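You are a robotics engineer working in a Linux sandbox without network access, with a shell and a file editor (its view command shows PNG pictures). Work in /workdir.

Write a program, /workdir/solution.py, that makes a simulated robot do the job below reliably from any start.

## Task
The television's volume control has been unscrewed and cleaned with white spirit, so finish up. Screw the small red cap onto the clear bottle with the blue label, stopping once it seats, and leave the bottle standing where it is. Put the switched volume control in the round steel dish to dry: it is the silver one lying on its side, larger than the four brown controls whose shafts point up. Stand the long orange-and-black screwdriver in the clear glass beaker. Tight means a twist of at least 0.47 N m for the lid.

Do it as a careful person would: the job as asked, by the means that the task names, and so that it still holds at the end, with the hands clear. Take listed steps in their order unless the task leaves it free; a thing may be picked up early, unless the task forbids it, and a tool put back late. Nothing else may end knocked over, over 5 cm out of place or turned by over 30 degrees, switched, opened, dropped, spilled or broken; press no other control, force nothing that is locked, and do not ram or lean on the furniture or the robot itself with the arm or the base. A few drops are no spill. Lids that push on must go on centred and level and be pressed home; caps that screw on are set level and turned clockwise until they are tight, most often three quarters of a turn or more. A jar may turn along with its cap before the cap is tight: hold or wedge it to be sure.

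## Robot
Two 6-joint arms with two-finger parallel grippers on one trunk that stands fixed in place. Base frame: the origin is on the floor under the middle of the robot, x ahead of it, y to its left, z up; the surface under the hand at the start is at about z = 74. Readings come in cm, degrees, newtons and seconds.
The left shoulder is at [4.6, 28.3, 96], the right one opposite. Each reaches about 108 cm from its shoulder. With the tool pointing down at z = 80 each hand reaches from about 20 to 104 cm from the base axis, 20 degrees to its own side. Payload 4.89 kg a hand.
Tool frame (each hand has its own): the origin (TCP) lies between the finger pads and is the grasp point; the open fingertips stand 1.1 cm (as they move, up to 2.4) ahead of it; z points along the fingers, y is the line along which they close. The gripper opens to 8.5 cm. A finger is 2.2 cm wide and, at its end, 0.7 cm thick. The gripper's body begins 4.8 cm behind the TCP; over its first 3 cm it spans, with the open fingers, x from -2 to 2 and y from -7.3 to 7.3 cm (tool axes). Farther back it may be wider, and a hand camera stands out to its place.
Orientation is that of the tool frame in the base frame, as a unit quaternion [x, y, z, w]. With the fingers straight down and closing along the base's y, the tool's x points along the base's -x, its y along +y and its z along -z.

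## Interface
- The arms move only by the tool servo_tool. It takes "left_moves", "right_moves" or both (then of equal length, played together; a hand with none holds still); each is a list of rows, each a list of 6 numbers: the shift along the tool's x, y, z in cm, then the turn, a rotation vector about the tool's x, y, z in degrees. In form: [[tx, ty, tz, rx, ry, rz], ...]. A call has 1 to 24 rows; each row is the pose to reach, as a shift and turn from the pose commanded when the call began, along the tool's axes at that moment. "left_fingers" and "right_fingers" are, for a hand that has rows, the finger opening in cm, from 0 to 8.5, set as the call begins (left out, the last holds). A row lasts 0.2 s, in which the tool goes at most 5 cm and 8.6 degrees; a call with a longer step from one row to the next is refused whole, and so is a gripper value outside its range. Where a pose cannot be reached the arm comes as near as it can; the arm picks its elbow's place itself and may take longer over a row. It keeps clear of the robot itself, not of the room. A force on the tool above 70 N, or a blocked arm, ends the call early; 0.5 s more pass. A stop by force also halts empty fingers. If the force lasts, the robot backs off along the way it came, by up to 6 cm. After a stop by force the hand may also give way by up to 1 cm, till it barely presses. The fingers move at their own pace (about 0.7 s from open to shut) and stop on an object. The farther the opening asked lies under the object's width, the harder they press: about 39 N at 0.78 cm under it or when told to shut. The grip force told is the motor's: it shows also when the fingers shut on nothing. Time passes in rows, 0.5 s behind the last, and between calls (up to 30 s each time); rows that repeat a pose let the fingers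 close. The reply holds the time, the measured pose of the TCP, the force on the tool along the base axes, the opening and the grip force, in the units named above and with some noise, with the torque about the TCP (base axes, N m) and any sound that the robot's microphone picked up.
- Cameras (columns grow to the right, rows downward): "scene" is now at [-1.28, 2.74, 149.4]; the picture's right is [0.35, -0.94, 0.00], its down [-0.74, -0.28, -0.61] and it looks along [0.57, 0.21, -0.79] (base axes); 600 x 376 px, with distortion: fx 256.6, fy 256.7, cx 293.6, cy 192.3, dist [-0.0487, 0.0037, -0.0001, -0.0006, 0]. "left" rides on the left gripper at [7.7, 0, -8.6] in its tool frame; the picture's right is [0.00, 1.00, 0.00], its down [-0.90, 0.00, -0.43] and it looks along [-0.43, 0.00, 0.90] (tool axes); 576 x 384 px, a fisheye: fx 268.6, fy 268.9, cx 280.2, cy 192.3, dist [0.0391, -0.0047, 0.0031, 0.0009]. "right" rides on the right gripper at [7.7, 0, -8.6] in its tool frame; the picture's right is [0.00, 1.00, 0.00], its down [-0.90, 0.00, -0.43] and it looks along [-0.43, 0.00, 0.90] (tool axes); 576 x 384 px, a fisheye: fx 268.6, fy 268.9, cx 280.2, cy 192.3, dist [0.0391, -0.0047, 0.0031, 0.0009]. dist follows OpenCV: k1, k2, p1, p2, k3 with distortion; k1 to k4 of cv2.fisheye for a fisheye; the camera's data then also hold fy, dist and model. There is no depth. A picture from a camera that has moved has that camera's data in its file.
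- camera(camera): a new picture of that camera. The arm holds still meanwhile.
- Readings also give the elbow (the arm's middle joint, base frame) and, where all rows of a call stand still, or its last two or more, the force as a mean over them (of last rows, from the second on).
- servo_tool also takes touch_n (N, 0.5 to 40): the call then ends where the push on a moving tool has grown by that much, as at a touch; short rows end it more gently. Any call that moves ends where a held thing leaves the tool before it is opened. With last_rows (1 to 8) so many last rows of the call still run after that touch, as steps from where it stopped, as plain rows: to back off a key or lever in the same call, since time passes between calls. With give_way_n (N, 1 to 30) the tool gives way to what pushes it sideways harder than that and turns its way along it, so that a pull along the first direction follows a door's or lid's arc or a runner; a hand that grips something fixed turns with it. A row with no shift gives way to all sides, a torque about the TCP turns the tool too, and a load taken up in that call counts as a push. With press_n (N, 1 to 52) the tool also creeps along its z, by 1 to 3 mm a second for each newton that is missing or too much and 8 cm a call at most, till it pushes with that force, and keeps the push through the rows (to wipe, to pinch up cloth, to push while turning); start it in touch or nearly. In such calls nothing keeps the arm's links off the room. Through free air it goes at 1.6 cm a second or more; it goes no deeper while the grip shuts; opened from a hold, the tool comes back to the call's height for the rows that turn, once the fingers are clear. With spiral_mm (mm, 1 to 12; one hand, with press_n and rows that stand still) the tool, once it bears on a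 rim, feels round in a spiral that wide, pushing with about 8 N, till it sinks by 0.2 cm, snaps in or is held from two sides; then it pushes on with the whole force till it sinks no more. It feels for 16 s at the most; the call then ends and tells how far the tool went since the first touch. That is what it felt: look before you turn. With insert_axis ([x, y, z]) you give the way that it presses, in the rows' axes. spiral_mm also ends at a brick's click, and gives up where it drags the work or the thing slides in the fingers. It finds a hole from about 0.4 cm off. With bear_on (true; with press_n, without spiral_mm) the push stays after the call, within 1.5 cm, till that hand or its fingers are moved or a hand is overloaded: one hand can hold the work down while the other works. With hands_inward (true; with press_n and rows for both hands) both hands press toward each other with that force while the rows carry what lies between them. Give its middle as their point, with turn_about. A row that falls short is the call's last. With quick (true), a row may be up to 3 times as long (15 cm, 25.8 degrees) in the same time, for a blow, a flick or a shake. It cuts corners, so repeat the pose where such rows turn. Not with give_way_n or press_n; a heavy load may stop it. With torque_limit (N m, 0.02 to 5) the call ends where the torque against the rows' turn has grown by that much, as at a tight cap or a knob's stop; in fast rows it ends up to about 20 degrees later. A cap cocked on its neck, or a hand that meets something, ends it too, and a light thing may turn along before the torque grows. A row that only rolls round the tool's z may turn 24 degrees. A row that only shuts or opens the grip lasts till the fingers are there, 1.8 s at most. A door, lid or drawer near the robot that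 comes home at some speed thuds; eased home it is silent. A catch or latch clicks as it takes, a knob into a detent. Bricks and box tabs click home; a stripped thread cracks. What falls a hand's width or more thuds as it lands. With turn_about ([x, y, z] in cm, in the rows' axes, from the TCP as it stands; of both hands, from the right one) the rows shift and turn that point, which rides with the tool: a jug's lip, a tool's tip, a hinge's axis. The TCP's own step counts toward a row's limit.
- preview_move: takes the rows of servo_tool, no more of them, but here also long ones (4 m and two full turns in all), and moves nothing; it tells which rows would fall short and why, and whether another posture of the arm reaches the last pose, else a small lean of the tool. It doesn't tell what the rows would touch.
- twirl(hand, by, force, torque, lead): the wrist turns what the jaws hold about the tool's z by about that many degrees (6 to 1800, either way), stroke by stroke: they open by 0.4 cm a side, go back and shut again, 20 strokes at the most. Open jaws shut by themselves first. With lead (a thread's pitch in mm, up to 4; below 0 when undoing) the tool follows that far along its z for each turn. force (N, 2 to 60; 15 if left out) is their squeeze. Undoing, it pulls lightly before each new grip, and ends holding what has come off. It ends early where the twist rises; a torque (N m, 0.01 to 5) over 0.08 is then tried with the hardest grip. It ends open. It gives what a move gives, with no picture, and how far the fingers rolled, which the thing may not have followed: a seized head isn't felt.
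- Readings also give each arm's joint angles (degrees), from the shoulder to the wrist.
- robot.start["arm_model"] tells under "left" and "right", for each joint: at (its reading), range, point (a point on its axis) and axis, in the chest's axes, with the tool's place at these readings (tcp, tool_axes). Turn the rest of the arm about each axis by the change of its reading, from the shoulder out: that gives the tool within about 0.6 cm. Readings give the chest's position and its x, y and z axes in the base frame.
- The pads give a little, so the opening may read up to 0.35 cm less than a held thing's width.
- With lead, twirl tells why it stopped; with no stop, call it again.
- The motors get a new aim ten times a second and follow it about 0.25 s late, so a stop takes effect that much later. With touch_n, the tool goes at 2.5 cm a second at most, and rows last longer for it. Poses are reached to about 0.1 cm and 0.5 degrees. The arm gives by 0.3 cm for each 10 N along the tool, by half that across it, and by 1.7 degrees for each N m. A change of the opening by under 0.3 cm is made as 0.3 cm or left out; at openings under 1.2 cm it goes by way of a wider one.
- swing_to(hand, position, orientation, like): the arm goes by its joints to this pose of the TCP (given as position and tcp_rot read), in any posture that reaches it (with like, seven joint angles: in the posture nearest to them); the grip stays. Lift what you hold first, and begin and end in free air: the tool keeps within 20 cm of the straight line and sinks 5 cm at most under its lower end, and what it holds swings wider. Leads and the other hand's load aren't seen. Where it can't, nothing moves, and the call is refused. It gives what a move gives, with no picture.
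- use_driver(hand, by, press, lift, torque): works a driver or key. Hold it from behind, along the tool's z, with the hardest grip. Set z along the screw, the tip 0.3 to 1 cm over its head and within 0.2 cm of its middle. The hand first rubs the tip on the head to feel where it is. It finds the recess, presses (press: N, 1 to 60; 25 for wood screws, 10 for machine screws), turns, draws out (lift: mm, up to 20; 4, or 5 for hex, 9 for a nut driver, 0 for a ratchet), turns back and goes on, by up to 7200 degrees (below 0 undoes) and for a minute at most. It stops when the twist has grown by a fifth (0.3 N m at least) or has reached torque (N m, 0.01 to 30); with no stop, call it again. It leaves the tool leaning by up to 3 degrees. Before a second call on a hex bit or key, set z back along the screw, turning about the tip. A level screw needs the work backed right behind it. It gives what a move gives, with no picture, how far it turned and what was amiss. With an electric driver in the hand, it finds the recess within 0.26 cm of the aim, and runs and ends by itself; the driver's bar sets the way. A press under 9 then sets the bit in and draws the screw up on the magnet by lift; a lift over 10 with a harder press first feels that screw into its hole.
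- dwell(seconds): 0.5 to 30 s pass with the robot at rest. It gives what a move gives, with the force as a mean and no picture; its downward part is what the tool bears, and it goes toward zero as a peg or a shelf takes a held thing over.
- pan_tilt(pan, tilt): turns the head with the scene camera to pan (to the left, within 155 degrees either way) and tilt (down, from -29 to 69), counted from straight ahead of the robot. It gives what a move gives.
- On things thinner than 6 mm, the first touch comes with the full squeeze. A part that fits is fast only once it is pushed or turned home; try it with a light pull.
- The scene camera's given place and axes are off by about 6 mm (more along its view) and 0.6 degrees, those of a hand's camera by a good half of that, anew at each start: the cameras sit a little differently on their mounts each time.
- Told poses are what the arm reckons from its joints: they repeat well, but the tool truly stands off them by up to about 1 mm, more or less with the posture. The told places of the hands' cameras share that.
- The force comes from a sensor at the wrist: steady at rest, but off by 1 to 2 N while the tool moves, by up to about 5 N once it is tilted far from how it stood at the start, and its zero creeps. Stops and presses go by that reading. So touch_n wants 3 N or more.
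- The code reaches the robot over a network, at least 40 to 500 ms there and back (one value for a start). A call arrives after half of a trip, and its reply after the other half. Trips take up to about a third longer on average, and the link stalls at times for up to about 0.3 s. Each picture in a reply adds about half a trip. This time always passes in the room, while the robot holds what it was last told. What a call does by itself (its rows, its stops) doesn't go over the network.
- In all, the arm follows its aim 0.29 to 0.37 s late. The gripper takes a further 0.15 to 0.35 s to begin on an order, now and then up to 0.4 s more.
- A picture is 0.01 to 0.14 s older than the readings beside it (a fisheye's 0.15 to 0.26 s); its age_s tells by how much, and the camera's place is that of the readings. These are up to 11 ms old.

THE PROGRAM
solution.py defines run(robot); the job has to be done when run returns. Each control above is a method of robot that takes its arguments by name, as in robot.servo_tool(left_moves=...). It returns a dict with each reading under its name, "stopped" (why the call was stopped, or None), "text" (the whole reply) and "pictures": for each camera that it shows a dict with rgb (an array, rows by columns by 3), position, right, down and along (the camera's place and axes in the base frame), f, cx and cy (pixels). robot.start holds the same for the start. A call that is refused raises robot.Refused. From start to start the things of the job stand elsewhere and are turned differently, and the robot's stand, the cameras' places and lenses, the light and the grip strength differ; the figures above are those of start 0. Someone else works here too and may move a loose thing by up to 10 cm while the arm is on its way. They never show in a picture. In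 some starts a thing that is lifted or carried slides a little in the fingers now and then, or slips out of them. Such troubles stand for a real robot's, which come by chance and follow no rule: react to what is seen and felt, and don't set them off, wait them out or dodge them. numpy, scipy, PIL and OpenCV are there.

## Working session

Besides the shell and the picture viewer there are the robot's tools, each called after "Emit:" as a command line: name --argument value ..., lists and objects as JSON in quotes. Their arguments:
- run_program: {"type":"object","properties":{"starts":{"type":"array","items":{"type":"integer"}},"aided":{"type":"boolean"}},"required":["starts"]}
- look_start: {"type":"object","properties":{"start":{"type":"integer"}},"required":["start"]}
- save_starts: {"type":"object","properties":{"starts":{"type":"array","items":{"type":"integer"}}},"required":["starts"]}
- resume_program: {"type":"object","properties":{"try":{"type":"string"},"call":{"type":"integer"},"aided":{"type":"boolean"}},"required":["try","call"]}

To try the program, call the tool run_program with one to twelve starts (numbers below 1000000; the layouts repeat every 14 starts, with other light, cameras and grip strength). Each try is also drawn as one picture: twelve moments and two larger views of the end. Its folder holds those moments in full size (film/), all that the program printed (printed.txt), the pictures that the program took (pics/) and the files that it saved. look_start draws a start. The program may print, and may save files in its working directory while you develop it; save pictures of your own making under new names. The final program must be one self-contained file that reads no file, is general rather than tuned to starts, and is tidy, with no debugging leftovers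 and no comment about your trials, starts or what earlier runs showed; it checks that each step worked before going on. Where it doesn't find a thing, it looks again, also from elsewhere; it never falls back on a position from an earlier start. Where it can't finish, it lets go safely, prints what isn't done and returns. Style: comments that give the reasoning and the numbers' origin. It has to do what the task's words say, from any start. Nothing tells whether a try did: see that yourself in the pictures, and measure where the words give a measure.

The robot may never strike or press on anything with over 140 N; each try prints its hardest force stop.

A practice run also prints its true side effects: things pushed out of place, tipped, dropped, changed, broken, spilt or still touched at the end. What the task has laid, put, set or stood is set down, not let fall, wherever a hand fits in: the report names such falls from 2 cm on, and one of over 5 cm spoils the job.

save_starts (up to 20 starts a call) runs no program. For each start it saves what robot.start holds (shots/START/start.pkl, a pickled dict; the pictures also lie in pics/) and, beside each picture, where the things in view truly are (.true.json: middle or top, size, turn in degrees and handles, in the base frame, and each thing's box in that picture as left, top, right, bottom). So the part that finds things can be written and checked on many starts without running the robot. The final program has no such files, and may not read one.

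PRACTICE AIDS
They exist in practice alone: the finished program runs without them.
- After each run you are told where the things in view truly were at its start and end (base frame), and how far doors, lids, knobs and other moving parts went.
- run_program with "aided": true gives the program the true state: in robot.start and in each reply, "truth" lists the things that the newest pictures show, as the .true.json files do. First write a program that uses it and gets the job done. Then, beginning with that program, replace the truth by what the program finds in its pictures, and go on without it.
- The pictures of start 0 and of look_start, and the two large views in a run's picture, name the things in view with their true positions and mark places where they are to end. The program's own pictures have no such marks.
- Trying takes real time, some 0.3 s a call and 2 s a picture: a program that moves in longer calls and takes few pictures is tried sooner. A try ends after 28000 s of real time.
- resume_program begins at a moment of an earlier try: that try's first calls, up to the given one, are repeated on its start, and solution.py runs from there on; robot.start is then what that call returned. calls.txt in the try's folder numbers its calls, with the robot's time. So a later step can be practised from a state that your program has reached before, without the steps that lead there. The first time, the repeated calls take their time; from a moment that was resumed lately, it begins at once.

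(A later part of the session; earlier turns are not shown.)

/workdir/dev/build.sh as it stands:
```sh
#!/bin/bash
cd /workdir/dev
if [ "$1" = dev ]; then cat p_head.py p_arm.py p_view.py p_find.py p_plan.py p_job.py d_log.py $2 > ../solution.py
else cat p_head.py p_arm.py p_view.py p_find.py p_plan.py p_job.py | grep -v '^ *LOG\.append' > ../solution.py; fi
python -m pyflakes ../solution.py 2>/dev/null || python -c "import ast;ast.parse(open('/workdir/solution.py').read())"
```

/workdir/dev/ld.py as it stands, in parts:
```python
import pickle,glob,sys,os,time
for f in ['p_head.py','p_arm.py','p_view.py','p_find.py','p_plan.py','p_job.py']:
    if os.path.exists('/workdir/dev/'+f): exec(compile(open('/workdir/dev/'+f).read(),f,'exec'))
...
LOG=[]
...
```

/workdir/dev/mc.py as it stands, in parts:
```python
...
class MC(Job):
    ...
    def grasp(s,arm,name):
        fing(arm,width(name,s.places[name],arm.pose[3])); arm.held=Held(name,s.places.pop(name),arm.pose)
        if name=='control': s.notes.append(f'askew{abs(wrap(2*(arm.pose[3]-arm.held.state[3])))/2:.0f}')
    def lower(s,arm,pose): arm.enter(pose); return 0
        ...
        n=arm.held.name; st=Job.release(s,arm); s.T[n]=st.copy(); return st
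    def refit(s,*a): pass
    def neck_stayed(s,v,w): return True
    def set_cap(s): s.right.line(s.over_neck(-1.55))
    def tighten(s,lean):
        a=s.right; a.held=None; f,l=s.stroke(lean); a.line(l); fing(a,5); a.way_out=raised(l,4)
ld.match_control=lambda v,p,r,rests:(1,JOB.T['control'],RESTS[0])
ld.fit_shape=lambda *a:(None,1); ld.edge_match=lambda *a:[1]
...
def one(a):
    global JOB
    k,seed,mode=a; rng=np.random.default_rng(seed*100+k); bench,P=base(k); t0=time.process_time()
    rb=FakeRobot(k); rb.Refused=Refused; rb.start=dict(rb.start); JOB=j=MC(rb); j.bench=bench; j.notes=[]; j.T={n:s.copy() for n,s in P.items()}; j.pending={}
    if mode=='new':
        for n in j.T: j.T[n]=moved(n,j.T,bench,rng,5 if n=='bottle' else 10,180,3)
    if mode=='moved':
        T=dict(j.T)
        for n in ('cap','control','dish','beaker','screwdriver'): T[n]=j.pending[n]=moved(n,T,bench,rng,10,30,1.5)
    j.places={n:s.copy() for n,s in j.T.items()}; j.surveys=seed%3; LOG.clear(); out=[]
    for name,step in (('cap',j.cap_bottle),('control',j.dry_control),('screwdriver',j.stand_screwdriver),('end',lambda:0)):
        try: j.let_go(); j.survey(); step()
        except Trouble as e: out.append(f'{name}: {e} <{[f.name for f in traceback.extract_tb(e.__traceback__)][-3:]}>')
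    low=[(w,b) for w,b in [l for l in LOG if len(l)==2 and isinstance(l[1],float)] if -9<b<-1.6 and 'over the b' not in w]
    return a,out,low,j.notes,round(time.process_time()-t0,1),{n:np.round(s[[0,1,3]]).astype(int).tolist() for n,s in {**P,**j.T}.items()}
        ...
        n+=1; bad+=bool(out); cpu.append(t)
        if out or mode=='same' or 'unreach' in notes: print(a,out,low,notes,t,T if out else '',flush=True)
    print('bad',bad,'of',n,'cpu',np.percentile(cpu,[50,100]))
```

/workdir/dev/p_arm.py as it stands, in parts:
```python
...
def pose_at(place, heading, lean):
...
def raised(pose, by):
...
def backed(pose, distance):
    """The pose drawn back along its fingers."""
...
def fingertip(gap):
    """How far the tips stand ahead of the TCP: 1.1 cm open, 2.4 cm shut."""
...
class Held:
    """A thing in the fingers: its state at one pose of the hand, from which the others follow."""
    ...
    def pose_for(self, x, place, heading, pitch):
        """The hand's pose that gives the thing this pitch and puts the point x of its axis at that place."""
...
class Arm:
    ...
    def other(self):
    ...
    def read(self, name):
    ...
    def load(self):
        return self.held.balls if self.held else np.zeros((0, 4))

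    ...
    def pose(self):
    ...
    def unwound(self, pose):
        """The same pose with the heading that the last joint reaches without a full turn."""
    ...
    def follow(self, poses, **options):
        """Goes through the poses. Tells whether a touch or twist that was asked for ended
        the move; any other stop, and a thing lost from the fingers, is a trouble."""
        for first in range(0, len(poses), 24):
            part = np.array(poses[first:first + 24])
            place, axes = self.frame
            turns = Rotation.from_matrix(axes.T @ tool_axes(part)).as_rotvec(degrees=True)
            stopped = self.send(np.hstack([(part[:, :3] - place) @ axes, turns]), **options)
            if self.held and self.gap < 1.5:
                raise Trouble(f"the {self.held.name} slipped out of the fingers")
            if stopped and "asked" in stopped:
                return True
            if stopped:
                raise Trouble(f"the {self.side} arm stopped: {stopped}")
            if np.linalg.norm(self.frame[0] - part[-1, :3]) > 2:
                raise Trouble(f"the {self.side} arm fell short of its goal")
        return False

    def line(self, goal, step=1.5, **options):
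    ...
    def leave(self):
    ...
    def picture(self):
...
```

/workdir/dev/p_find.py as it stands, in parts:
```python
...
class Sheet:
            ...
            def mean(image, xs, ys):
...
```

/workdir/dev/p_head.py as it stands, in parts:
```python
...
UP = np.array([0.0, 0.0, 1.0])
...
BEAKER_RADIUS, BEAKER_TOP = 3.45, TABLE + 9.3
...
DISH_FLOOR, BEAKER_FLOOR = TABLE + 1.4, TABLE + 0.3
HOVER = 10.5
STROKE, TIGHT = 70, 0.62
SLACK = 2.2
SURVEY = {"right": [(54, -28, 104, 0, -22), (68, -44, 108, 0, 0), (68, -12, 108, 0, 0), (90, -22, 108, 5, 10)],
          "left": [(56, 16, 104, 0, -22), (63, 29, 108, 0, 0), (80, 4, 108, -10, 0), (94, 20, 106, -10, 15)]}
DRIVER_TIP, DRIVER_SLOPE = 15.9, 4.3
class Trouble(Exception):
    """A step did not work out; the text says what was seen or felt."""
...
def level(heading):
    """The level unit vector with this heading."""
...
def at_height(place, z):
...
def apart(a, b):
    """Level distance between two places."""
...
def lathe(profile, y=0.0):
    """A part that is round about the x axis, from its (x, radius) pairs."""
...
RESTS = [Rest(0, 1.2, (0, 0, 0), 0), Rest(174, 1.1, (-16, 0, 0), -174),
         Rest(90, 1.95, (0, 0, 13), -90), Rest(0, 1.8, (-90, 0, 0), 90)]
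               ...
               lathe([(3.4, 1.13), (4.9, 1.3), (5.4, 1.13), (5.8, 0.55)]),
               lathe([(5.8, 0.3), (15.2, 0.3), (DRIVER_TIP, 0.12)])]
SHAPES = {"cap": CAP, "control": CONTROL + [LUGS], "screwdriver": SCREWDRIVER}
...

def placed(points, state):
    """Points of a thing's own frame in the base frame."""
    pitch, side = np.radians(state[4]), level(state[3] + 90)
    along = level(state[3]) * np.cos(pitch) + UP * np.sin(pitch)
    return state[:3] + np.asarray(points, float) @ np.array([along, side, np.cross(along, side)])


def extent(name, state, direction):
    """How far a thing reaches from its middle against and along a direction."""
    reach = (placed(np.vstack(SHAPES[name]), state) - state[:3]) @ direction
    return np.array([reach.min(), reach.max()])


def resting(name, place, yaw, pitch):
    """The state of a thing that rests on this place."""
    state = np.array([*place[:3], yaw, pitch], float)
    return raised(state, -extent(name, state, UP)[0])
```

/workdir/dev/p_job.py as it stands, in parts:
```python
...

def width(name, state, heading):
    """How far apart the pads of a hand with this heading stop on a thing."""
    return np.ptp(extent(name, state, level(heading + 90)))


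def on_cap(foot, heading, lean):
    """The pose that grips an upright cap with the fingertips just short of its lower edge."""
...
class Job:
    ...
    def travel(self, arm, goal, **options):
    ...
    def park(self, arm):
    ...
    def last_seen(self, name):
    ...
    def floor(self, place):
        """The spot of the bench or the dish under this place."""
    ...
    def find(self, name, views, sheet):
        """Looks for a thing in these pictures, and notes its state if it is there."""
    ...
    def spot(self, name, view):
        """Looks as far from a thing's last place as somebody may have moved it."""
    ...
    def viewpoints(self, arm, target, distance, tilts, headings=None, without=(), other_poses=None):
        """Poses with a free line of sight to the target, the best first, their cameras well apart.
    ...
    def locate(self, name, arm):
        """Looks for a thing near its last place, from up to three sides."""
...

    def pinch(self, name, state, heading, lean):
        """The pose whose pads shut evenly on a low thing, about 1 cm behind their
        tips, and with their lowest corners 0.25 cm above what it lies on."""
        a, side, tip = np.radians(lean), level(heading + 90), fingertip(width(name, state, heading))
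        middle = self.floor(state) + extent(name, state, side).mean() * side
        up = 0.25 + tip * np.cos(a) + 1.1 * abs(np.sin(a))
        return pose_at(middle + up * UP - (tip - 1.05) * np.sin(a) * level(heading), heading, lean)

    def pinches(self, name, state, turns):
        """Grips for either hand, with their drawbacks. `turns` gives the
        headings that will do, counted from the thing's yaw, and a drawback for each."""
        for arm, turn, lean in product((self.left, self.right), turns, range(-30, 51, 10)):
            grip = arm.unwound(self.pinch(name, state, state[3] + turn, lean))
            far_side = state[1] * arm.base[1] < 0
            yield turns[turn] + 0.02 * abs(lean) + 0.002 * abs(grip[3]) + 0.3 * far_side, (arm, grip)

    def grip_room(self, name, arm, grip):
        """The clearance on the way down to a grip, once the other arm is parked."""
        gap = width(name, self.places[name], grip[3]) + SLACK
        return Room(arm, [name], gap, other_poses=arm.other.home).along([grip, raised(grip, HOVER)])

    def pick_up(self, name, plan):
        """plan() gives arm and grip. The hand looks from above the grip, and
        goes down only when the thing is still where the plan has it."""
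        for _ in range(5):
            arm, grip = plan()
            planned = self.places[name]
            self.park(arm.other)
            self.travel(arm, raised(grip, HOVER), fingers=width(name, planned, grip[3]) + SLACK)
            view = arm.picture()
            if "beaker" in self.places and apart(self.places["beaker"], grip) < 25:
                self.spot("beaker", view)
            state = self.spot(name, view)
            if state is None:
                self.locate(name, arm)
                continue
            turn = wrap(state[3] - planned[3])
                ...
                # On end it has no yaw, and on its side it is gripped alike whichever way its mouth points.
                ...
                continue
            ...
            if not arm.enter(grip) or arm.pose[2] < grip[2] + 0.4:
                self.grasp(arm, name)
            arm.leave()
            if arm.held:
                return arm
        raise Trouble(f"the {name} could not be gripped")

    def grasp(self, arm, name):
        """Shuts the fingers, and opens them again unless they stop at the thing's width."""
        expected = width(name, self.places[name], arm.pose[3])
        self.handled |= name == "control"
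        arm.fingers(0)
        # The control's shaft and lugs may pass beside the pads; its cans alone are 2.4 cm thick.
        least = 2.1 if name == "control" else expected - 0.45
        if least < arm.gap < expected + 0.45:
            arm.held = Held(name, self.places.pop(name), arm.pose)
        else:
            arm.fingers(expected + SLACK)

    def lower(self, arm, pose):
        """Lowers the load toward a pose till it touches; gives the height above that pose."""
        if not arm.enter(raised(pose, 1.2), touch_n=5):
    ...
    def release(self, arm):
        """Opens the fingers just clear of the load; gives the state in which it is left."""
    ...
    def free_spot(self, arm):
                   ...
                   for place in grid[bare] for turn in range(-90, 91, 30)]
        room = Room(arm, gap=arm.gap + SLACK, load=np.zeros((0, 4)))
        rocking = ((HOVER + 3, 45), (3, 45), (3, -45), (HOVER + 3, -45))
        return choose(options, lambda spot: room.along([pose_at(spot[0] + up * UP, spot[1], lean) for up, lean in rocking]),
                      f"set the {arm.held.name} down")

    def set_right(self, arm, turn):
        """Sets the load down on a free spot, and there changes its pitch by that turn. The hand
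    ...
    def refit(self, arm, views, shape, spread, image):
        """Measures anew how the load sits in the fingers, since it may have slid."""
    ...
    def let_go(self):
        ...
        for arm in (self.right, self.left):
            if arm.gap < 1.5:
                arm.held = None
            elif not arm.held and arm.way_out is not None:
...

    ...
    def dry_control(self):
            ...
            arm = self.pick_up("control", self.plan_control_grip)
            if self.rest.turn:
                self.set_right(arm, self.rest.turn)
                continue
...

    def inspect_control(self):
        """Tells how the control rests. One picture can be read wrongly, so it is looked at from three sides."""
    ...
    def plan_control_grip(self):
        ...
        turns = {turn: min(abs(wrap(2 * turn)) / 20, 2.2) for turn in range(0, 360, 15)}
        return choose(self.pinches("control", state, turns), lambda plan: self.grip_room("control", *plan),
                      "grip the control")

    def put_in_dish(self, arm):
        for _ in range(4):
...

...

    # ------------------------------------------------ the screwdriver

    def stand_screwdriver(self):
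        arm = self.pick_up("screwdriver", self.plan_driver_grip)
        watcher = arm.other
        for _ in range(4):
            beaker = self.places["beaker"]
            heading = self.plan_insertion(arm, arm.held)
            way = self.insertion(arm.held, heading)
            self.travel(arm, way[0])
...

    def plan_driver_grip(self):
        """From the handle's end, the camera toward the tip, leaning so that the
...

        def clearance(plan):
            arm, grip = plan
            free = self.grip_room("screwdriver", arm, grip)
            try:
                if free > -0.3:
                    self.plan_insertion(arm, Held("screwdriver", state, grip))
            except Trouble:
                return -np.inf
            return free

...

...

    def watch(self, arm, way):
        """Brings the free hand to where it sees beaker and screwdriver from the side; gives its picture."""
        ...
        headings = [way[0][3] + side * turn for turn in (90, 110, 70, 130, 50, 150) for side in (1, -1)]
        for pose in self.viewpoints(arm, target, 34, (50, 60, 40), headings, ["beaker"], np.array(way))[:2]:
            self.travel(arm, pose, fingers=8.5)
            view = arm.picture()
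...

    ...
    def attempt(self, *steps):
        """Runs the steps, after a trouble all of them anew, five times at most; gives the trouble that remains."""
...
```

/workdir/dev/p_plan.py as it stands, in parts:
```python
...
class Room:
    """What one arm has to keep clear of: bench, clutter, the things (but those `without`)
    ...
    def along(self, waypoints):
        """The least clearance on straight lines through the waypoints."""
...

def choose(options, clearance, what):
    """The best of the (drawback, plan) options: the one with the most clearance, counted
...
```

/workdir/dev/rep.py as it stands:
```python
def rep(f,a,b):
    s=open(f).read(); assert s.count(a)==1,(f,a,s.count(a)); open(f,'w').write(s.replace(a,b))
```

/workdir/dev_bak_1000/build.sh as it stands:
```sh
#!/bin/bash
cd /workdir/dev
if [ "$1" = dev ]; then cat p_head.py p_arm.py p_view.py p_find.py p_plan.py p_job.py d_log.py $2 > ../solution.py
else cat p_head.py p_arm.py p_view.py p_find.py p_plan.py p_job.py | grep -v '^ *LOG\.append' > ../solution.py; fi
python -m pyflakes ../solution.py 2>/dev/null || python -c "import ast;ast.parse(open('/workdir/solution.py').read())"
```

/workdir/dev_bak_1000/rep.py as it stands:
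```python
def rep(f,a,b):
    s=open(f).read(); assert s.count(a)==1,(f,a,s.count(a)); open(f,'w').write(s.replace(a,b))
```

```bash
cd /workdir/dev; cp -r ../dev ../dev_bak_1300; python - <<'E'
from rep import rep
rep('p_head.py','lathe([(5.8, 0.3), (15.2, 0.3), (DRIVER_TIP, 0.12)])]','lathe([(5.8, 0.3), (10.5, 0.3), (15.2, 0.3), (DRIVER_TIP, 0.12)])]')
s=open('p_head.py').read()
a=s.index('def extent(')
s=s[:a]+'''def resting(name, place, yaw, pitch):
    """The state of a thing that rests on this place."""
    state = np.array([*place[:3], yaw, pitch], float)
    return raised(state, place[2] - placed(np.vstack(SHAPES[name]), state)[:, 2].min())


def span(name, state, place, heading):
    """From where to where, to the left of this place, a thing lies between fingers with this heading."""
    points = placed(np.vstack(SHAPES[name]), state) - place[:3]
    side = points[np.abs(points @ level(heading)) < 3] @ level(heading + 90)
    return np.array([side.min(), side.max()])


def width(name, state, grip):
    """How far apart the pads stop on a thing."""
    return np.ptp(span(name, state, grip, grip[3]))
'''
open('p_head.py','w').write(s)
rep('p_job.py','''def width(name, state, heading):
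    """How far apart the pads of a hand with this heading stop on a thing."""
    return np.ptp(extent(name, state, level(heading + 90)))


''','')
rep('p_job.py','''    def pinch(self, name, state, heading, lean):
        """The pose whose pads shut evenly on a low thing, about 1 cm behind their
        tips, and with their lowest corners 0.25 cm above what it lies on."""
        a, side, tip = np.radians(lean), level(heading + 90), fingertip(width(name, state, heading))
        middle = self.floor(state) + extent(name, state, side).mean() * side
''','''    def pinch(self, name, state, heading, lean, x=0):
        """The pose whose pads shut evenly on a low thing at the point x of its axis, about
        1 cm behind their tips, and with their lowest corners 0.25 cm above what it lies on."""
        place = self.floor(placed([x, 0, 0], state))
        sides = span(name, state, place, heading)
        middle, tip, a = place + sides.mean() * level(heading + 90), fingertip(np.ptp(sides)), np.radians(lean)
''')
rep('p_job.py','''    def pinches(self, name, state, turns):''','''    def pinches(self, name, state, turns, x=0):''')
rep('p_job.py','''range(-30, 51, 10)):
            grip = arm.unwound(self.pinch(name, state, state[3] + turn, lean))''','''range(-50, 51, 10)):
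            grip = arm.unwound(self.pinch(name, state, state[3] + turn, lean, x))''')
rep('p_job.py','gap = width(name, self.places[name], grip[3]) + SLACK','gap = width(name, self.places[name], grip) + SLACK')
rep('p_job.py','fingers=width(name, planned, grip[3]) + SLACK)','fingers=width(name, planned, grip) + SLACK)')
rep('p_job.py','expected = width(name, self.places[name], arm.pose[3])','expected = width(name, self.places[name], arm.pose)')
rep('p_job.py','''                self.grasp(arm, name)
            arm.leave()
            if arm.held:
                return arm
        raise Trouble(f"the {name} could not be gripped")
''','''                self.grasp(arm, name)
            if arm.held:
                self.draw_in(arm)
            arm.leave()
            if arm.held:
                return arm
        raise Trouble(f"the {name} could not be gripped")

    def draw_in(self, arm):
        """A round thing that falls may roll on by 15 cm. So one that lies near the front
        edge is first brought farther onto the bench, close above it, and lifted there."""
        safe, low, room = self.bench.front + 18, raised(arm.pose, 2.5), Room(arm)
        options = [(0.25 * max(safe - low[0] - x, 0) + 0.03 * np.hypot(x, y) + 0.005 * abs(turn),
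                    low + (x, y, 0, turn, 0)) for x, y, turn in product(range(0, 17, 4), range(-12, 13, 6), (0, -30, 30))]
        goal = best_of(options, lambda goal: room.along([low, goal, raised(goal, 8)])) if low[0] < safe else None
        if goal is not None:
            arm.line(low)
            arm.line(goal, 1.0, touch_n=6)
            arm.way_out = raised(arm.pose, HOVER - 2.5)
''')
s=open('p_plan.py').read()
a=s.index('def choose(')
s=s[:a]+'''def best_of(options, clearance):
    """The best of the (drawback, plan) options: the one with the most clearance, counted up to 2.5 cm, less
    its drawback. The balls and the clutter map are a little oversize, so an overlap of 0.3 cm may still do."""
    best, chosen = -np.inf, None
    for drawback, plan in sorted(options, key=lambda option: option[0]):
        if 2.5 - drawback <= best:
            break
        free = clearance(plan)
        worth = min(free, 2.5) + 3 * min(free - 0.5, 0) - drawback
        if free > -0.3 and worth > best:
            best, chosen = worth, plan
    LOG.append(("best", round(float(best), 2)))
    return chosen


def needed(plan, what):
    if plan is None:
        raise Trouble(f"there is no room to {what}")
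    LOG.append((what, LOG.pop()[1] if LOG else 9.0))
    return plan


def choose(options, clearance, what):
    return needed(best_of(options, clearance), what)
'''
open('p_plan.py','w').write(s)

rep('p_job.py','''        room = Room(arm, gap=arm.gap + SLACK, load=np.zeros((0, 4)))
        rocking = ((HOVER + 3, 45), (3, 45), (3, -45), (HOVER + 3, -45))
        return choose(options, lambda spot: room.along([pose_at(spot[0] + up * UP, spot[1], lean) for up, lean in rocking]),
                      f"set the {arm.held.name} down")
''','''        held, loaded, empty = arm.held, Room(arm), Room(arm, gap=3.5 + SLACK, load=NO_LOAD)

        def clearance(spot):
            place, heading = spot
            rocking = [pose_at(place + up * UP, heading, lean)
                       for up, lean in ((HOVER + 3, 45), (3, 45), (3, -45), (HOVER + 3, -45))]
            down = [held.pose_for(0, place + up * UP, heading, held.state[4]) for up in (4, HOVER + 2)]
            return min(empty.along(rocking), loaded.along(down))

        return choose(options, clearance, f"set the {held.name} down")
''')
rep('p_job.py','''            if self.rest.turn:
                self.set_right(arm, self.rest.turn)''','''            if self.rest.turn or self.in_dish(arm, arm.held, 0) is None:
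                self.set_right(arm, self.rest.turn)''')
rep('p_job.py','''        return choose(self.pinches("control", state, turns), lambda plan: self.grip_room("control", *plan),
                      "grip the control")
''','''
        def clearance(plan):
            arm, grip = plan
            free = self.grip_room("control", arm, grip)
            # A grip that doesn't fit into the dish still serves to bring it to a better place.
            return 0.3 if free > 0.3 and self.in_dish(arm, Held("control", state, grip), 0) is None else free

        return choose(self.pinches("control", state, turns), clearance, "grip the control")
''')
s=open('p_job.py').read()
a=s.index('    def put_in_dish('); b=s.index('    # ------------------------------------------------ the screwdriver')
s=s[:a]+'''    def in_dish(self, arm, held, heading):
        """The pose that lays the control in the dish's middle, with about this heading; None if there is none."""
        middle = at_height(self.places["dish"], DISH_FLOOR + RESTS[0].height)
        room = Room(arm, ["control"], width("control", held.state, held.pose) + 1.7, NO_LOAD, arm.other.home)
        options = [(0.005 * abs(turn), held.pose_for(0, middle, heading + turn, held.state[4]))
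                   for turn in range(-180, 180, 15)]
        return best_of(options, lambda pose: room.along([pose, raised(pose, HOVER)]))

    def put_in_dish(self, arm):
        def goal():
            return needed(self.in_dish(arm, arm.held, arm.pose[3]), "reach into the dish")

        for _ in range(4):
            dish = self.places["dish"]
            self.travel(arm, raised(goal(), HOVER))
            if self.spot("dish", arm.picture()) is None:
                self.locate("dish", arm.other)
                self.park(arm.other)
            elif apart(self.places["dish"], dish) < 2:
                if abs(self.lower(arm, goal())) < 0.9:
                    self.release(arm)
                arm.leave()
                if not arm.held:
                    return
        raise Trouble("the dish's floor was not met")

'''+s[b:]
a=s.index('    def plan_driver_grip('); b=s.index('    def watch(')
s=s[:a]+'''    def take_screwdriver(self):
        """Gives the arm that holds it by the handle in a way that reaches the beaker."""
        for _ in range(3):
            arm = self.pick_up("screwdriver", self.plan_driver_grip)
            if arm.gap > 3 and self.plan_insertion(arm, arm.held) is not None:
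                return arm
            self.set_right(arm, 0)
        raise Trouble("the screwdriver's handle cannot be got at")

    def plan_driver_grip(self):
        """By the handle, the fingers leaning toward the tip, so that they still point downward once the
        screwdriver is upright; if possible with the camera on the tip's side, where it sees the shaft.
        Failing that, by the shaft, to bring it to a free spot."""
        state = self.last_seen("screwdriver")
        self.last_seen("beaker")

        def room(plan):
            return self.grip_room("screwdriver", *plan)

        def clearance(plan):
            arm, grip = plan
            free = room(plan)
            return -np.inf if free < -0.3 or self.plan_insertion(arm, Held("screwdriver", state, grip)) is None else free

        options = [(0.03 * abs(lean - 40) + 1.0 * (arm is self.left) + 1.0 * (way > 0),
                    (arm, self.pinch("screwdriver", state, state[3] + 90 - 90 * way, way * lean)))
                   for arm, way, lean in product((self.right, self.left), (-1, 1), range(-10, 51, 10))]
        by_shaft = (option for x in (10, 12) for option in self.pinches("screwdriver", state, {0: 0, 180: 0}, x))
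        return best_of(options, clearance) or choose(by_shaft, room, "grip the screwdriver")

    def insertion(self, held, heading):
        """Poses over the beaker, with the tip on its floor, leaning on its rim, and clear of it. Left alone,
        the screwdriver rests with its tip at the wall and leans by 28 degrees, so it is put nearly so."""
        beaker = self.places["beaker"]
        tip = at_height(beaker, BEAKER_FLOOR) + 2.0 * held.aligned * level(heading)
        over, down, leaning = (held.pose_for(DRIVER_TIP, place, heading, tilt - 90) for place, tilt in
                               ((at_height(beaker, BEAKER_TOP + 2.5), 12), (tip, 12), (tip, 24)))
        return [over, down, leaning, backed(leaning, 7)]

    def plan_insertion(self, arm, held):
        """The hand's heading at the beaker; None if it has no room there."""
        room = Room(arm, ["screwdriver"], 5.0, NO_LOAD, arm.other.home)
        facing = arm.facing(self.places["beaker"])
        return best_of([(0.005 * abs(turn), facing + turn) for turn in range(-160, 161, 20)],
                       lambda heading: room.along(self.insertion(held, heading)))

'''+s[b:]
open('p_job.py','w').write(s)
rep('p_job.py','''        arm = self.pick_up("screwdriver", self.plan_driver_grip)
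        watcher = arm.other''','''        arm = self.take_screwdriver()
        watcher = arm.other''')
rep('p_job.py','heading = self.plan_insertion(arm, arm.held)\n','heading = needed(self.plan_insertion(arm, arm.held), "reach over the beaker")\n')
rep('p_job.py','            if arm.gap < 1.5:\n','            if arm.gap < SHUT:\n')
rep('p_arm.py','if self.held and self.gap < 1.5:','if self.held and self.gap < SHUT:')
rep('p_arm.py','else np.zeros((0, 4))','else NO_LOAD')
rep('p_head.py','SLACK = 2.2\n','SLACK = 2.2\nSHUT = 0.2\n')
rep('p_head.py','''

def placed(points, state):''','''NO_LOAD = np.zeros((0, 4))


def placed(points, state):''')
rep('p_job.py','''        if least < arm.gap < expected + 0.45:''','''        if max(least, SHUT) < arm.gap < expected + 0.45:''')
rep('mc.py','width(name,s.places[name],arm.pose[3])','width(name,s.places[name],arm.pose)')
rep('mc.py',"        if name=='control': s.notes","        if name=='screwdriver': s.notes.append(f'drv {arm.side[0]} {arm.gap:.1f} {arm.held.aligned:.0f} {arm.pose[4]:.0f}')\n        if name=='control': s.notes")
rep('mc.py',"and 'over the b' not in w]","and w!='best']")
rep('mc.py',"    def refit(s,*a): pass","    def refit(s,*a): pass\n    def draw_in(s,arm):\n        p=arm.pose; Job.draw_in(s,arm)\n        if apart(p,arm.pose)>0: s.notes.append(f'in {p[0]-s.bench.front:.0f} {np.round(arm.pose-p)[[0,1,3]]}')\n    def set_right(s,arm,t): s.notes.append('reloc '+arm.held.name); Job.set_right(s,arm,t)\n    def inspect_control(s): s.handled=False; return s.find('control',0,0)")
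E
grep -n "extent(\|np.zeros((0, 4))" p_*.py; python mc.py same 0 1
```

```text
p_head.py:99:NO_LOAD = np.zeros((0, 4))
(0, 0, 'same') [] [] ['askew0', 'drv r 3.3 -1 -40', 'in 9 [ 8. -6.  0.]'] 1.9 
(1, 0, 'same') [] [] ['askew0', 'drv r 3.3 -1 -40', 'in 11 [ 8.  0. -0.]'] 2.5 
(2, 0, 'same') [] [] ['askew75', 'drv r 3.2 -1 10', 'in 13 [ 8. 12.  0.]'] 3.9 
(3, 0, 'same') [] [] ['askew60', 'drv r 3.3 -1 -40', 'in 5 [16. 12.  0.]'] 3.1 
(4, 0, 'same') [] [('grip the control', -1.64)] ['askew60', 'drv r 3.3 -1 -10'] 2.3 
(5, 0, 'same') [] [] ['askew0', 'drv r 3.3 -1 -40', 'in 3 [16.  0.  0.]'] 1.6 
(6, 0, 'same') [] [] ['askew0', 'drv r 3.3 -1 -40', 'in 12 [ 8. -6.  0.]'] 1.3 
(7, 0, 'same') [] [] ['askew0', 'drv r 3.3 -1 -40', 'in 4 [ 16. -12.  -0.]'] 1.1 
(8, 0, 'same') [] [] ['askew0', 'drv r 3.3 -1 -40', 'in 17 [4. 6. 0.]'] 1.2 
(9, 0, 'same') [] [] ['askew0', 'drv r 3.3 -1 -10', 'in 8 [12.  0.  0.]'] 1.1 
(10, 0, 'same') [] [] ['askew0', 'drv r 3.3 -1 -40', 'in 8 [12.  0.  0.]'] 1.2 
(11, 0, 'same') [] [] ['askew0', 'drv r 3.3 -1 -30'] 1.0 
(12, 0, 'same') [] [] ['askew0', 'drv r 3.3 -1 -30', 'in 17 [ 4.  0. -0.]'] 1.3 
(13, 0, 'same') [] [] ['askew0', 'drv r 3.3 -1 -40', 'in 1 [ 16. -12.  30.]'] 1.3 
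bad 0 of 14 cpu [1.3 3.9]
```

```bash
cd /workdir/dev; sed -i 's/^    return a,out,low,j.notes,round(time.process_time()-t0,1),.*/    return a,out,low,j.notes,round(time.process_time()-t0,1),T0/; s/^    j.places={n:s.copy() for n,s in j.T.items()}; j.surveys/    T0={n[:4]:np.round(s[[0,1,3]]).astype(int).tolist() for n,s in {**j.T,**j.pending}.items()}\n&/' mc.py; sed -i "s/if out or mode=='same' or 'unreach' in notes/if out or mode=='same' or any(k in str(notes) for k in ('unreach','reloc'))/" mc.py; (time python mc.py moved 0 12) 2>&1 | cut -c1-400
```

```text
(1, 1, 'moved') ["control: there is no room to grip the control <['plan_control_grip', 'choose', 'needed']>"] [] ['in 14 [4. 0. 0.]', 'drv r 3.3 -1 -40', 'in 7 [12.  0. -0.]'] 3.4 {'bott': [88, -6, 0], 'dish': [62, 30, 0], 'beak': [61, -41, 0], 'cap': [64, 18, 0], 'scre': [57, 2, 296], 'cont': [104, -2, 295]}
(2, 1, 'moved') ["control: there is no room to grip the control <['plan_control_grip', 'choose', 'needed']>"] [] ['drv r 3.3 -1 -10'] 4.9 {'bott': [89, -3, 0], 'dish': [65, 38, 0], 'beak': [78, 10, 0], 'cap': [66, 8, 0], 'scre': [69, -1, 162], 'cont': [108, 5, 87]}
(1, 5, 'moved') ["control: there is no room to grip the control <['plan_control_grip', 'choose', 'needed']>"] [] ['in 15 [ 4.  0. -0.]', 'drv r 3.3 -1 -40', 'in 4 [16.  0. -0.]'] 2.8 {'bott': [88, -6, 0], 'dish': [64, 24, 0], 'beak': [65, -40, 0], 'cap': [65, 8, 0], 'scre': [54, -3, 281], 'cont': [106, 4, 277]}
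(5, 5, 'moved') ["control: there is no room to reach into the dish <['put_in_dish', 'goal', 'needed']>"] [] ['askew0', 'drv r 3.3 -1 -40', 'in 7 [12.  0. -0.]'] 3.0 {'bott': [95, -2, 0], 'dish': [65, 27, 0], 'beak': [67, -31, 0], 'cap': [67, -4, 0], 'scre': [57, -10, 68], 'cont': [81, -9, 114]}
(4, 6, 'moved') ["control: there is no room to grip the control <['plan_control_grip', 'choose', 'needed']>"] [('grip the control', -1.64)] ['drv r 3.2 -1 10'] 4.0 {'bott': [88, -16, 0], 'dish': [59, 22, 0], 'beak': [56, -34, 0], 'cap': [74, 0, 0], 'scre': [76, -16, 562], 'cont': [107, -4, 267]}
(5, 6, 'moved') ["control: there is no room to reach into the dish <['put_in_dish', 'goal', 'needed']>"] [] ['askew0', 'drv r 3.3 -1 -40', 'in 4 [16.  6.  0.]'] 2.4 {'bott': [95, -2, 0], 'dish': [67, 25, 0], 'beak': [70, -41, 0], 'cap': [72, 2, 0], 'scre': [54, -9, 65], 'cont': [78, -1, 84]}
(13, 6, 'moved') ["screwdriver: the beaker's floor was not met <['one', 'stand_screwdriver']>"] [] ['in 13 [8. 0. 0.]', 'askew75', 'drv r 3.3 -1 -40', 'in 5 [ 12. -12.   0.]'] 3.5 {'bott': [88, -5, 0], 'dish': [67, 19, 0], 'beak': [80, -9, 0], 'cap': [67, 7, 0], 'scre': [59, -24, 59], 'cont': [91, 3, 208]}
(2, 7, 'moved') ["control: there is no room to grip the control <['plan_control_grip', 'choose', 'needed']>"] [] ['drv r 3.3 -1 -40', 'in 14 [  4.   6. -30.]'] 3.3 {'bott': [89, -3, 0], 'dish': [58, 36, 0], 'beak': [78, 5, 0], 'cap': [71, 14, 0], 'scre': [63, 10, 124], 'cont': [107, 3, 86]}
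(2, 11, 'moved') [] [] ['reloc cap', 'in 11 [ 8.  0. -0.]', 'askew60', 'drv r 3.3 -1 -10', 'in 12 [ 8.  6. 30.]'] 6.1 
bad 8 of 168 cpu [2.65 6.2 ]

real	4m5.356s
user	8m2.537s
sys	0m2.834s
```

```bash
cd /workdir/dev; python mc.py new 0 12 | cut -c1-400
```

```text
(2, 1, 'new') ["control: there is no room to grip the control <['plan_control_grip', 'choose', 'needed']>"] [] ['drv r 3.3 -1 0'] 1.5 {'bott': [87, -4, 0], 'dish': [62, 35, 0], 'beak': [80, 6, 0], 'cap': [68, 14, 0], 'scre': [69, -1, 215], 'cont': [109, 4, 94]}
(2, 3, 'new') ["control: there is no room to grip the control <['plan_control_grip', 'choose', 'needed']>"] [] ['drv r 3.3 -1 -40', 'in 9 [12. 12.  0.]'] 1.5 {'bott': [88, -7, 0], 'dish': [63, 32, 0], 'beak': [75, 0, 0], 'cap': [73, 19, 0], 'scre': [58, 4, 70], 'cont': [106, 2, 111]}
(4, 3, 'new') ["control: there is no room to grip the control <['plan_control_grip', 'choose', 'needed']>"] [] ['drv r 3.3 -1 0'] 1.9 {'bott': [86, -18, 0], 'dish': [61, 23, 0], 'beak': [59, -29, 0], 'cap': [68, -4, 0], 'scre': [68, -19, 422], 'cont': [105, -6, 314]}
(2, 4, 'new') ["control: there is no room to grip the control <['plan_control_grip', 'choose', 'needed']>"] [] ['in 13 [8. 6. 0.]', 'drv r 3.3 -1 -40', 'in 14 [ 4. 12.  0.]'] 1.9 {'bott': [86, -4, 0], 'dish': [62, 36, 0], 'beak': [71, -5, 0], 'cap': [63, 14, 0], 'scre': [64, 2, 49], 'cont': [108, 2, 163]}
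(4, 7, 'new') [] [] ['in 16 [4. 0. 0.]', 'askew0', 'drv r 0.6 -1 0', 'reloc screwdriver', 'drv r 3.3 -1 -40', 'in 15 [ 4.  0. -0.]'] 3.6 
bad 4 of 168 cpu [1.6 3.6]
```

```bash
cd /workdir/dev; cat > t58.py <<'E'
import mc
from mc import *
w=Job.watch
def watch(s,arm,way):
    target=at_height(s.places["beaker"], BEAKER_TOP + 5)
    print('way',way[0])
    headings = [way[0][3] + side * turn for turn in (90, 110, 70, 130, 50, 150) for side in (1, -1)]
    for d,t in ((34,(50,60,40)),(42,(50,60,40)),(27,(50,60,40)),(34,(30,70))):
        print(d,t,np.round(s.viewpoints(arm,target,d,t,headings,['beaker'],np.array(way))[:2]))
    raise Trouble('x')
Job.watch=watch
print(one((13,6,'moved')))
E
python t58.py
```

```text
way [ 80.52 -11.41 102.48 -65.59  33.7 ]
34 (50, 60, 40) []
42 (50, 60, 40) [[ 56.  -3. 110. -16.  50.]]
27 (50, 60, 40) []
34 (30, 70) [[ 59. -11. 102.   4.  60.]]
((13, 6, 'moved'), ["screwdriver: x <['one', 'stand_screwdriver', 'watch']>"], [], ['in 13 [8. 0. 0.]', 'askew75', 'drv r 3.3 -1 -40', 'in 5 [ 12. -12.   0.]'], 2.8, {'bott': [88, -5, 0], 'dish': [67, 19, 0], 'beak': [80, -9, 0], 'cap': [67, 7, 0], 'scre': [59, -24, 59], 'cont': [91, 3, 208]})
```

```bash
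cd /workdir/dev; python - <<'E'
from rep import rep
rep('p_job.py','''        for pose in self.viewpoints(arm, target, 34, (50, 60, 40), headings, ["beaker"], np.array(way))[:2]:
''','''        poses = [pose for distance in (34, 42) for pose in
                 self.viewpoints(arm, target, distance, (50, 60, 40, 70), headings, ["beaker"], np.array(way))]
        for pose in poses[:2]:
''')
E
cat > x_force.py <<'E'


def _force(robot):
    job = Job(robot); n=[0]; global best_of
    plain=best_of
    def plan():
        state=job.places['screwdriver']
        if not job.reloc:
            return choose(job.pinches("screwdriver", state, {0: 0, 180: 0}, 10 if state[0]>57 else 12), lambda p: job.grip_room("screwdriver", *p), 'shaft grip')
        def clearance(plan):
            free=job.grip_room("screwdriver", *plan)
            return -np.inf if free < -0.3 or job.plan_insertion(plan[0], Held("screwdriver", state, plan[1])) is None else free
        return choose([(0.03*abs(l-40)+(a is job.left),(a,job.pinch('screwdriver',state,state[3],l))) for a in (job.right,job.left) for l in range(-10,51,10)],clearance,'butt side')
    job.reloc=False; sr=job.set_right
    def set_right(arm,t): sr(arm,t); job.reloc=True
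    job.set_right=set_right; job.plan_driver_grip=plan
    print(job.attempt(job.let_go,job.survey,job.stand_screwdriver)); job.attempt(job.let_go)
_run=_force
E
./build.sh dev x_force.py
```

```text
(no output)
```

Emit:
run_program --starts '[68,69,63]' --aided true

```text
start 68: the program ran to its end; ended at 516 s after 290 calls; force stops 0; side effects: none; picture: runs/030_start68/film.png
truly, at the start (base frame, cm): white spirit bottle middle [91.4, -8.4, 86.1], turned -58.0 degrees; switched volume control middle [84.7, 4.5, 75.2], turned -27.0 degrees; steel parts dish middle [59.1, 37.2, 76.1], turned -90.0 degrees; cross screwdriver middle [72.8, -3.4, 75.5], turned 0.0 degrees; lab beaker middle [56.9, -20.0, 78.7], turned -141.0 degrees
truly, at the end (base frame, cm): white spirit bottle middle [91.4, -8.4, 86.1], turned -58.0 degrees; switched volume control middle [84.7, 4.5, 75.2], turned -27.0 degrees; steel parts dish middle [59.1, 37.2, 76.1], turned -90.0 degrees; cross screwdriver middle [72.8, -3.4, 75.5], turned 0.0 degrees; lab beaker middle [56.9, -20.0, 78.7], turned -141.0 degrees
truly, parts that move: volume shaft turns from 0 (shut) to 300 (open) degrees: 0 at the start, 0 to 0 on the way, 0 at the end; meter range dial turns from 0 (shut) to 180 (open) degrees: 0 at the start, 0 to 0 on the way, 0 at the end; temperature dial turns from 0 (shut) to 270 (open) degrees: 0 at the start, 0 to 0 on the way, 0 at the end; soldering station switch turns from 0 (shut) to 24 (open) degrees: -0 at the start, -0 to -0 on the way, -0 at the end; black tuning shaft turns from 0 (shut) to 270 (open) degrees: -0 at the start, -0 to -0 on the way, -0 at the end; nylon tuning sleeve turns from 0 (shut) to 300 (open) degrees: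 -0 at the start, -0 to -0 on the way, -0 at the end; 1M control shaft turns from 0 (shut) to 280 (open) degrees: 0 at the start, 0 to 0 on the way, 0 at the end; 50K control shaft turns from 0 (shut) to 280 (open) degrees: 0 at the start, 0 to 0 on the way, 0 at the end
Trouble: the screwdriver could not be gripped.
Trouble: the screwdriver could not be gripped.
Trouble: the screwdriver could not be gripped.
Trouble: the screwdriver could not be gripped.
Trouble: the screwdriver could not be gripped.
the screwdriver could not be gripped
 516.2 end cpu 69 pics 91

start 69: the program ran to its end; ended at 544 s after 290 calls; force stops 0; side effects: none; picture: runs/030_start69/film.png
truly, at the start (base frame, cm): white spirit bottle middle [88.5, -5.3, 86.1], turned -49.0 degrees; switched volume control middle [85.6, 8.1, 75.2], turned -126.0 degrees; steel parts dish middle [64.5, 20.4, 76.1], turned -31.0 degrees; cross screwdriver middle [60.4, -12.2, 75.5], turned 38.0 degrees; lab beaker middle [76.0, -4.0, 78.7], turned -8.0 degrees
truly, at the end (base frame, cm): white spirit bottle middle [88.5, -5.3, 86.1], turned -49.0 degrees; switched volume control middle [85.6, 8.1, 75.2], turned -126.0 degrees; steel parts dish middle [64.5, 20.4, 76.1], turned -31.0 degrees; cross screwdriver middle [60.4, -12.2, 75.5], turned 38.0 degrees; lab beaker middle [76.0, -4.0, 78.7], turned -8.0 degrees
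truly, parts that move: meter range dial turns from 0 (shut) to 180 (open) degrees: 0 at the start, 0 to 0 on the way, 0 at the end; temperature dial turns from 0 (shut) to 270 (open) degrees: 0 at the start, 0 to 0 on the way, 0 at the end; soldering station switch turns from 0 (shut) to 24 (open) degrees: -0 at the start, -0 to -0 on the way, -0 at the end; volume shaft turns from 0 (shut) to 300 (open) degrees: 0 at the start, 0 to 0 on the way, 0 at the end; black tuning shaft turns from 0 (shut) to 270 (open) degrees: -0 at the start, -0 to -0 on the way, -0 at the end; nylon tuning sleeve turns from 0 (shut) to 300 (open) degrees: -0 at the start, -0 to -0 on the way, -0 at the end; 1M control shaft turns from 0 (shut) to 280 (open) degrees: 0 at the start, 0 to 0 on the way, 0 at the end; 50K control shaft turns from 0 (shut) to 280 (open) degrees: 0 at the start, 0 to 0 on the way, 0 at the end
Trouble: the screwdriver could not be gripped.
Trouble: the screwdriver could not be gripped.
Trouble: the screwdriver could not be gripped.
Trouble: the screwdriver could not be gripped.
Trouble: the screwdriver could not be gripped.
the screwdriver could not be gripped
 543.8 end cpu 87 pics 91

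start 63: the program ran to its end; ended at 572 s after 290 calls; force stops 0; side effects: none; picture: runs/030_start63/film.png
truly, at the start (base frame, cm): white spirit bottle middle [84.9, -9.0, 86.1], turned -12.0 degrees; switched volume control middle [79.8, 5.6, 75.2], turned 35.0 degrees; steel parts dish middle [67.4, 31.4, 76.1], turned 103.0 degrees; cross screwdriver middle [54.7, -22.6, 75.5], turned -71.0 degrees; lab beaker middle [69.8, -11.8, 78.7], turned -162.0 degrees; lid middle [70.0, 0.0, 75.1], turned -90.0 degrees
truly, at the end (base frame, cm): white spirit bottle middle [84.9, -9.0, 86.1], turned -12.0 degrees; switched volume control middle [79.8, 5.6, 75.2], turned 35.0 degrees; steel parts dish middle [67.4, 31.4, 76.1], turned 103.0 degrees; cross screwdriver middle [54.7, -22.6, 75.5], turned -71.0 degrees; lab beaker middle [69.8, -11.8, 78.7], turned -162.0 degrees
truly, parts that move: soldering station switch turns from 0 (shut) to 24 (open) degrees: -0 at the start, -0 to -0 on the way, -0 at the end; meter range dial turns from 0 (shut) to 180 (open) degrees: 0 at the start, 0 to 0 on the way, 0 at the end; temperature dial turns from 0 (shut) to 270 (open) degrees: 0 at the start, 0 to 0 on the way, 0 at the end; volume shaft turns from 0 (shut) to 300 (open) degrees: 0 at the start, 0 to 0 on the way, 0 at the end; black tuning shaft turns from 0 (shut) to 270 (open) degrees: -0 at the start, -0 to -0 on the way, -0 at the end; nylon tuning sleeve turns from 0 (shut) to 300 (open) degrees: -0 at the start, -0 to -0 on the way, -0 at the end; 1M control shaft turns from 0 (shut) to 280 (open) degrees: 0 at the start, 0 to 0 on the way, 0 at the end; 50K control shaft turns from 0 (shut) to 280 (open) degrees: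 0 at the start, 0 to 0 on the way, 0 at the end
Trouble: the screwdriver could not be gripped.
Trouble: the screwdriver could not be gripped.
Trouble: the screwdriver could not be gripped.
Trouble: the screwdriver could not be gripped.
Trouble: the screwdriver could not be gripped.
the screwdriver could not be gripped
 572.2 end cpu 79 pics 91
```

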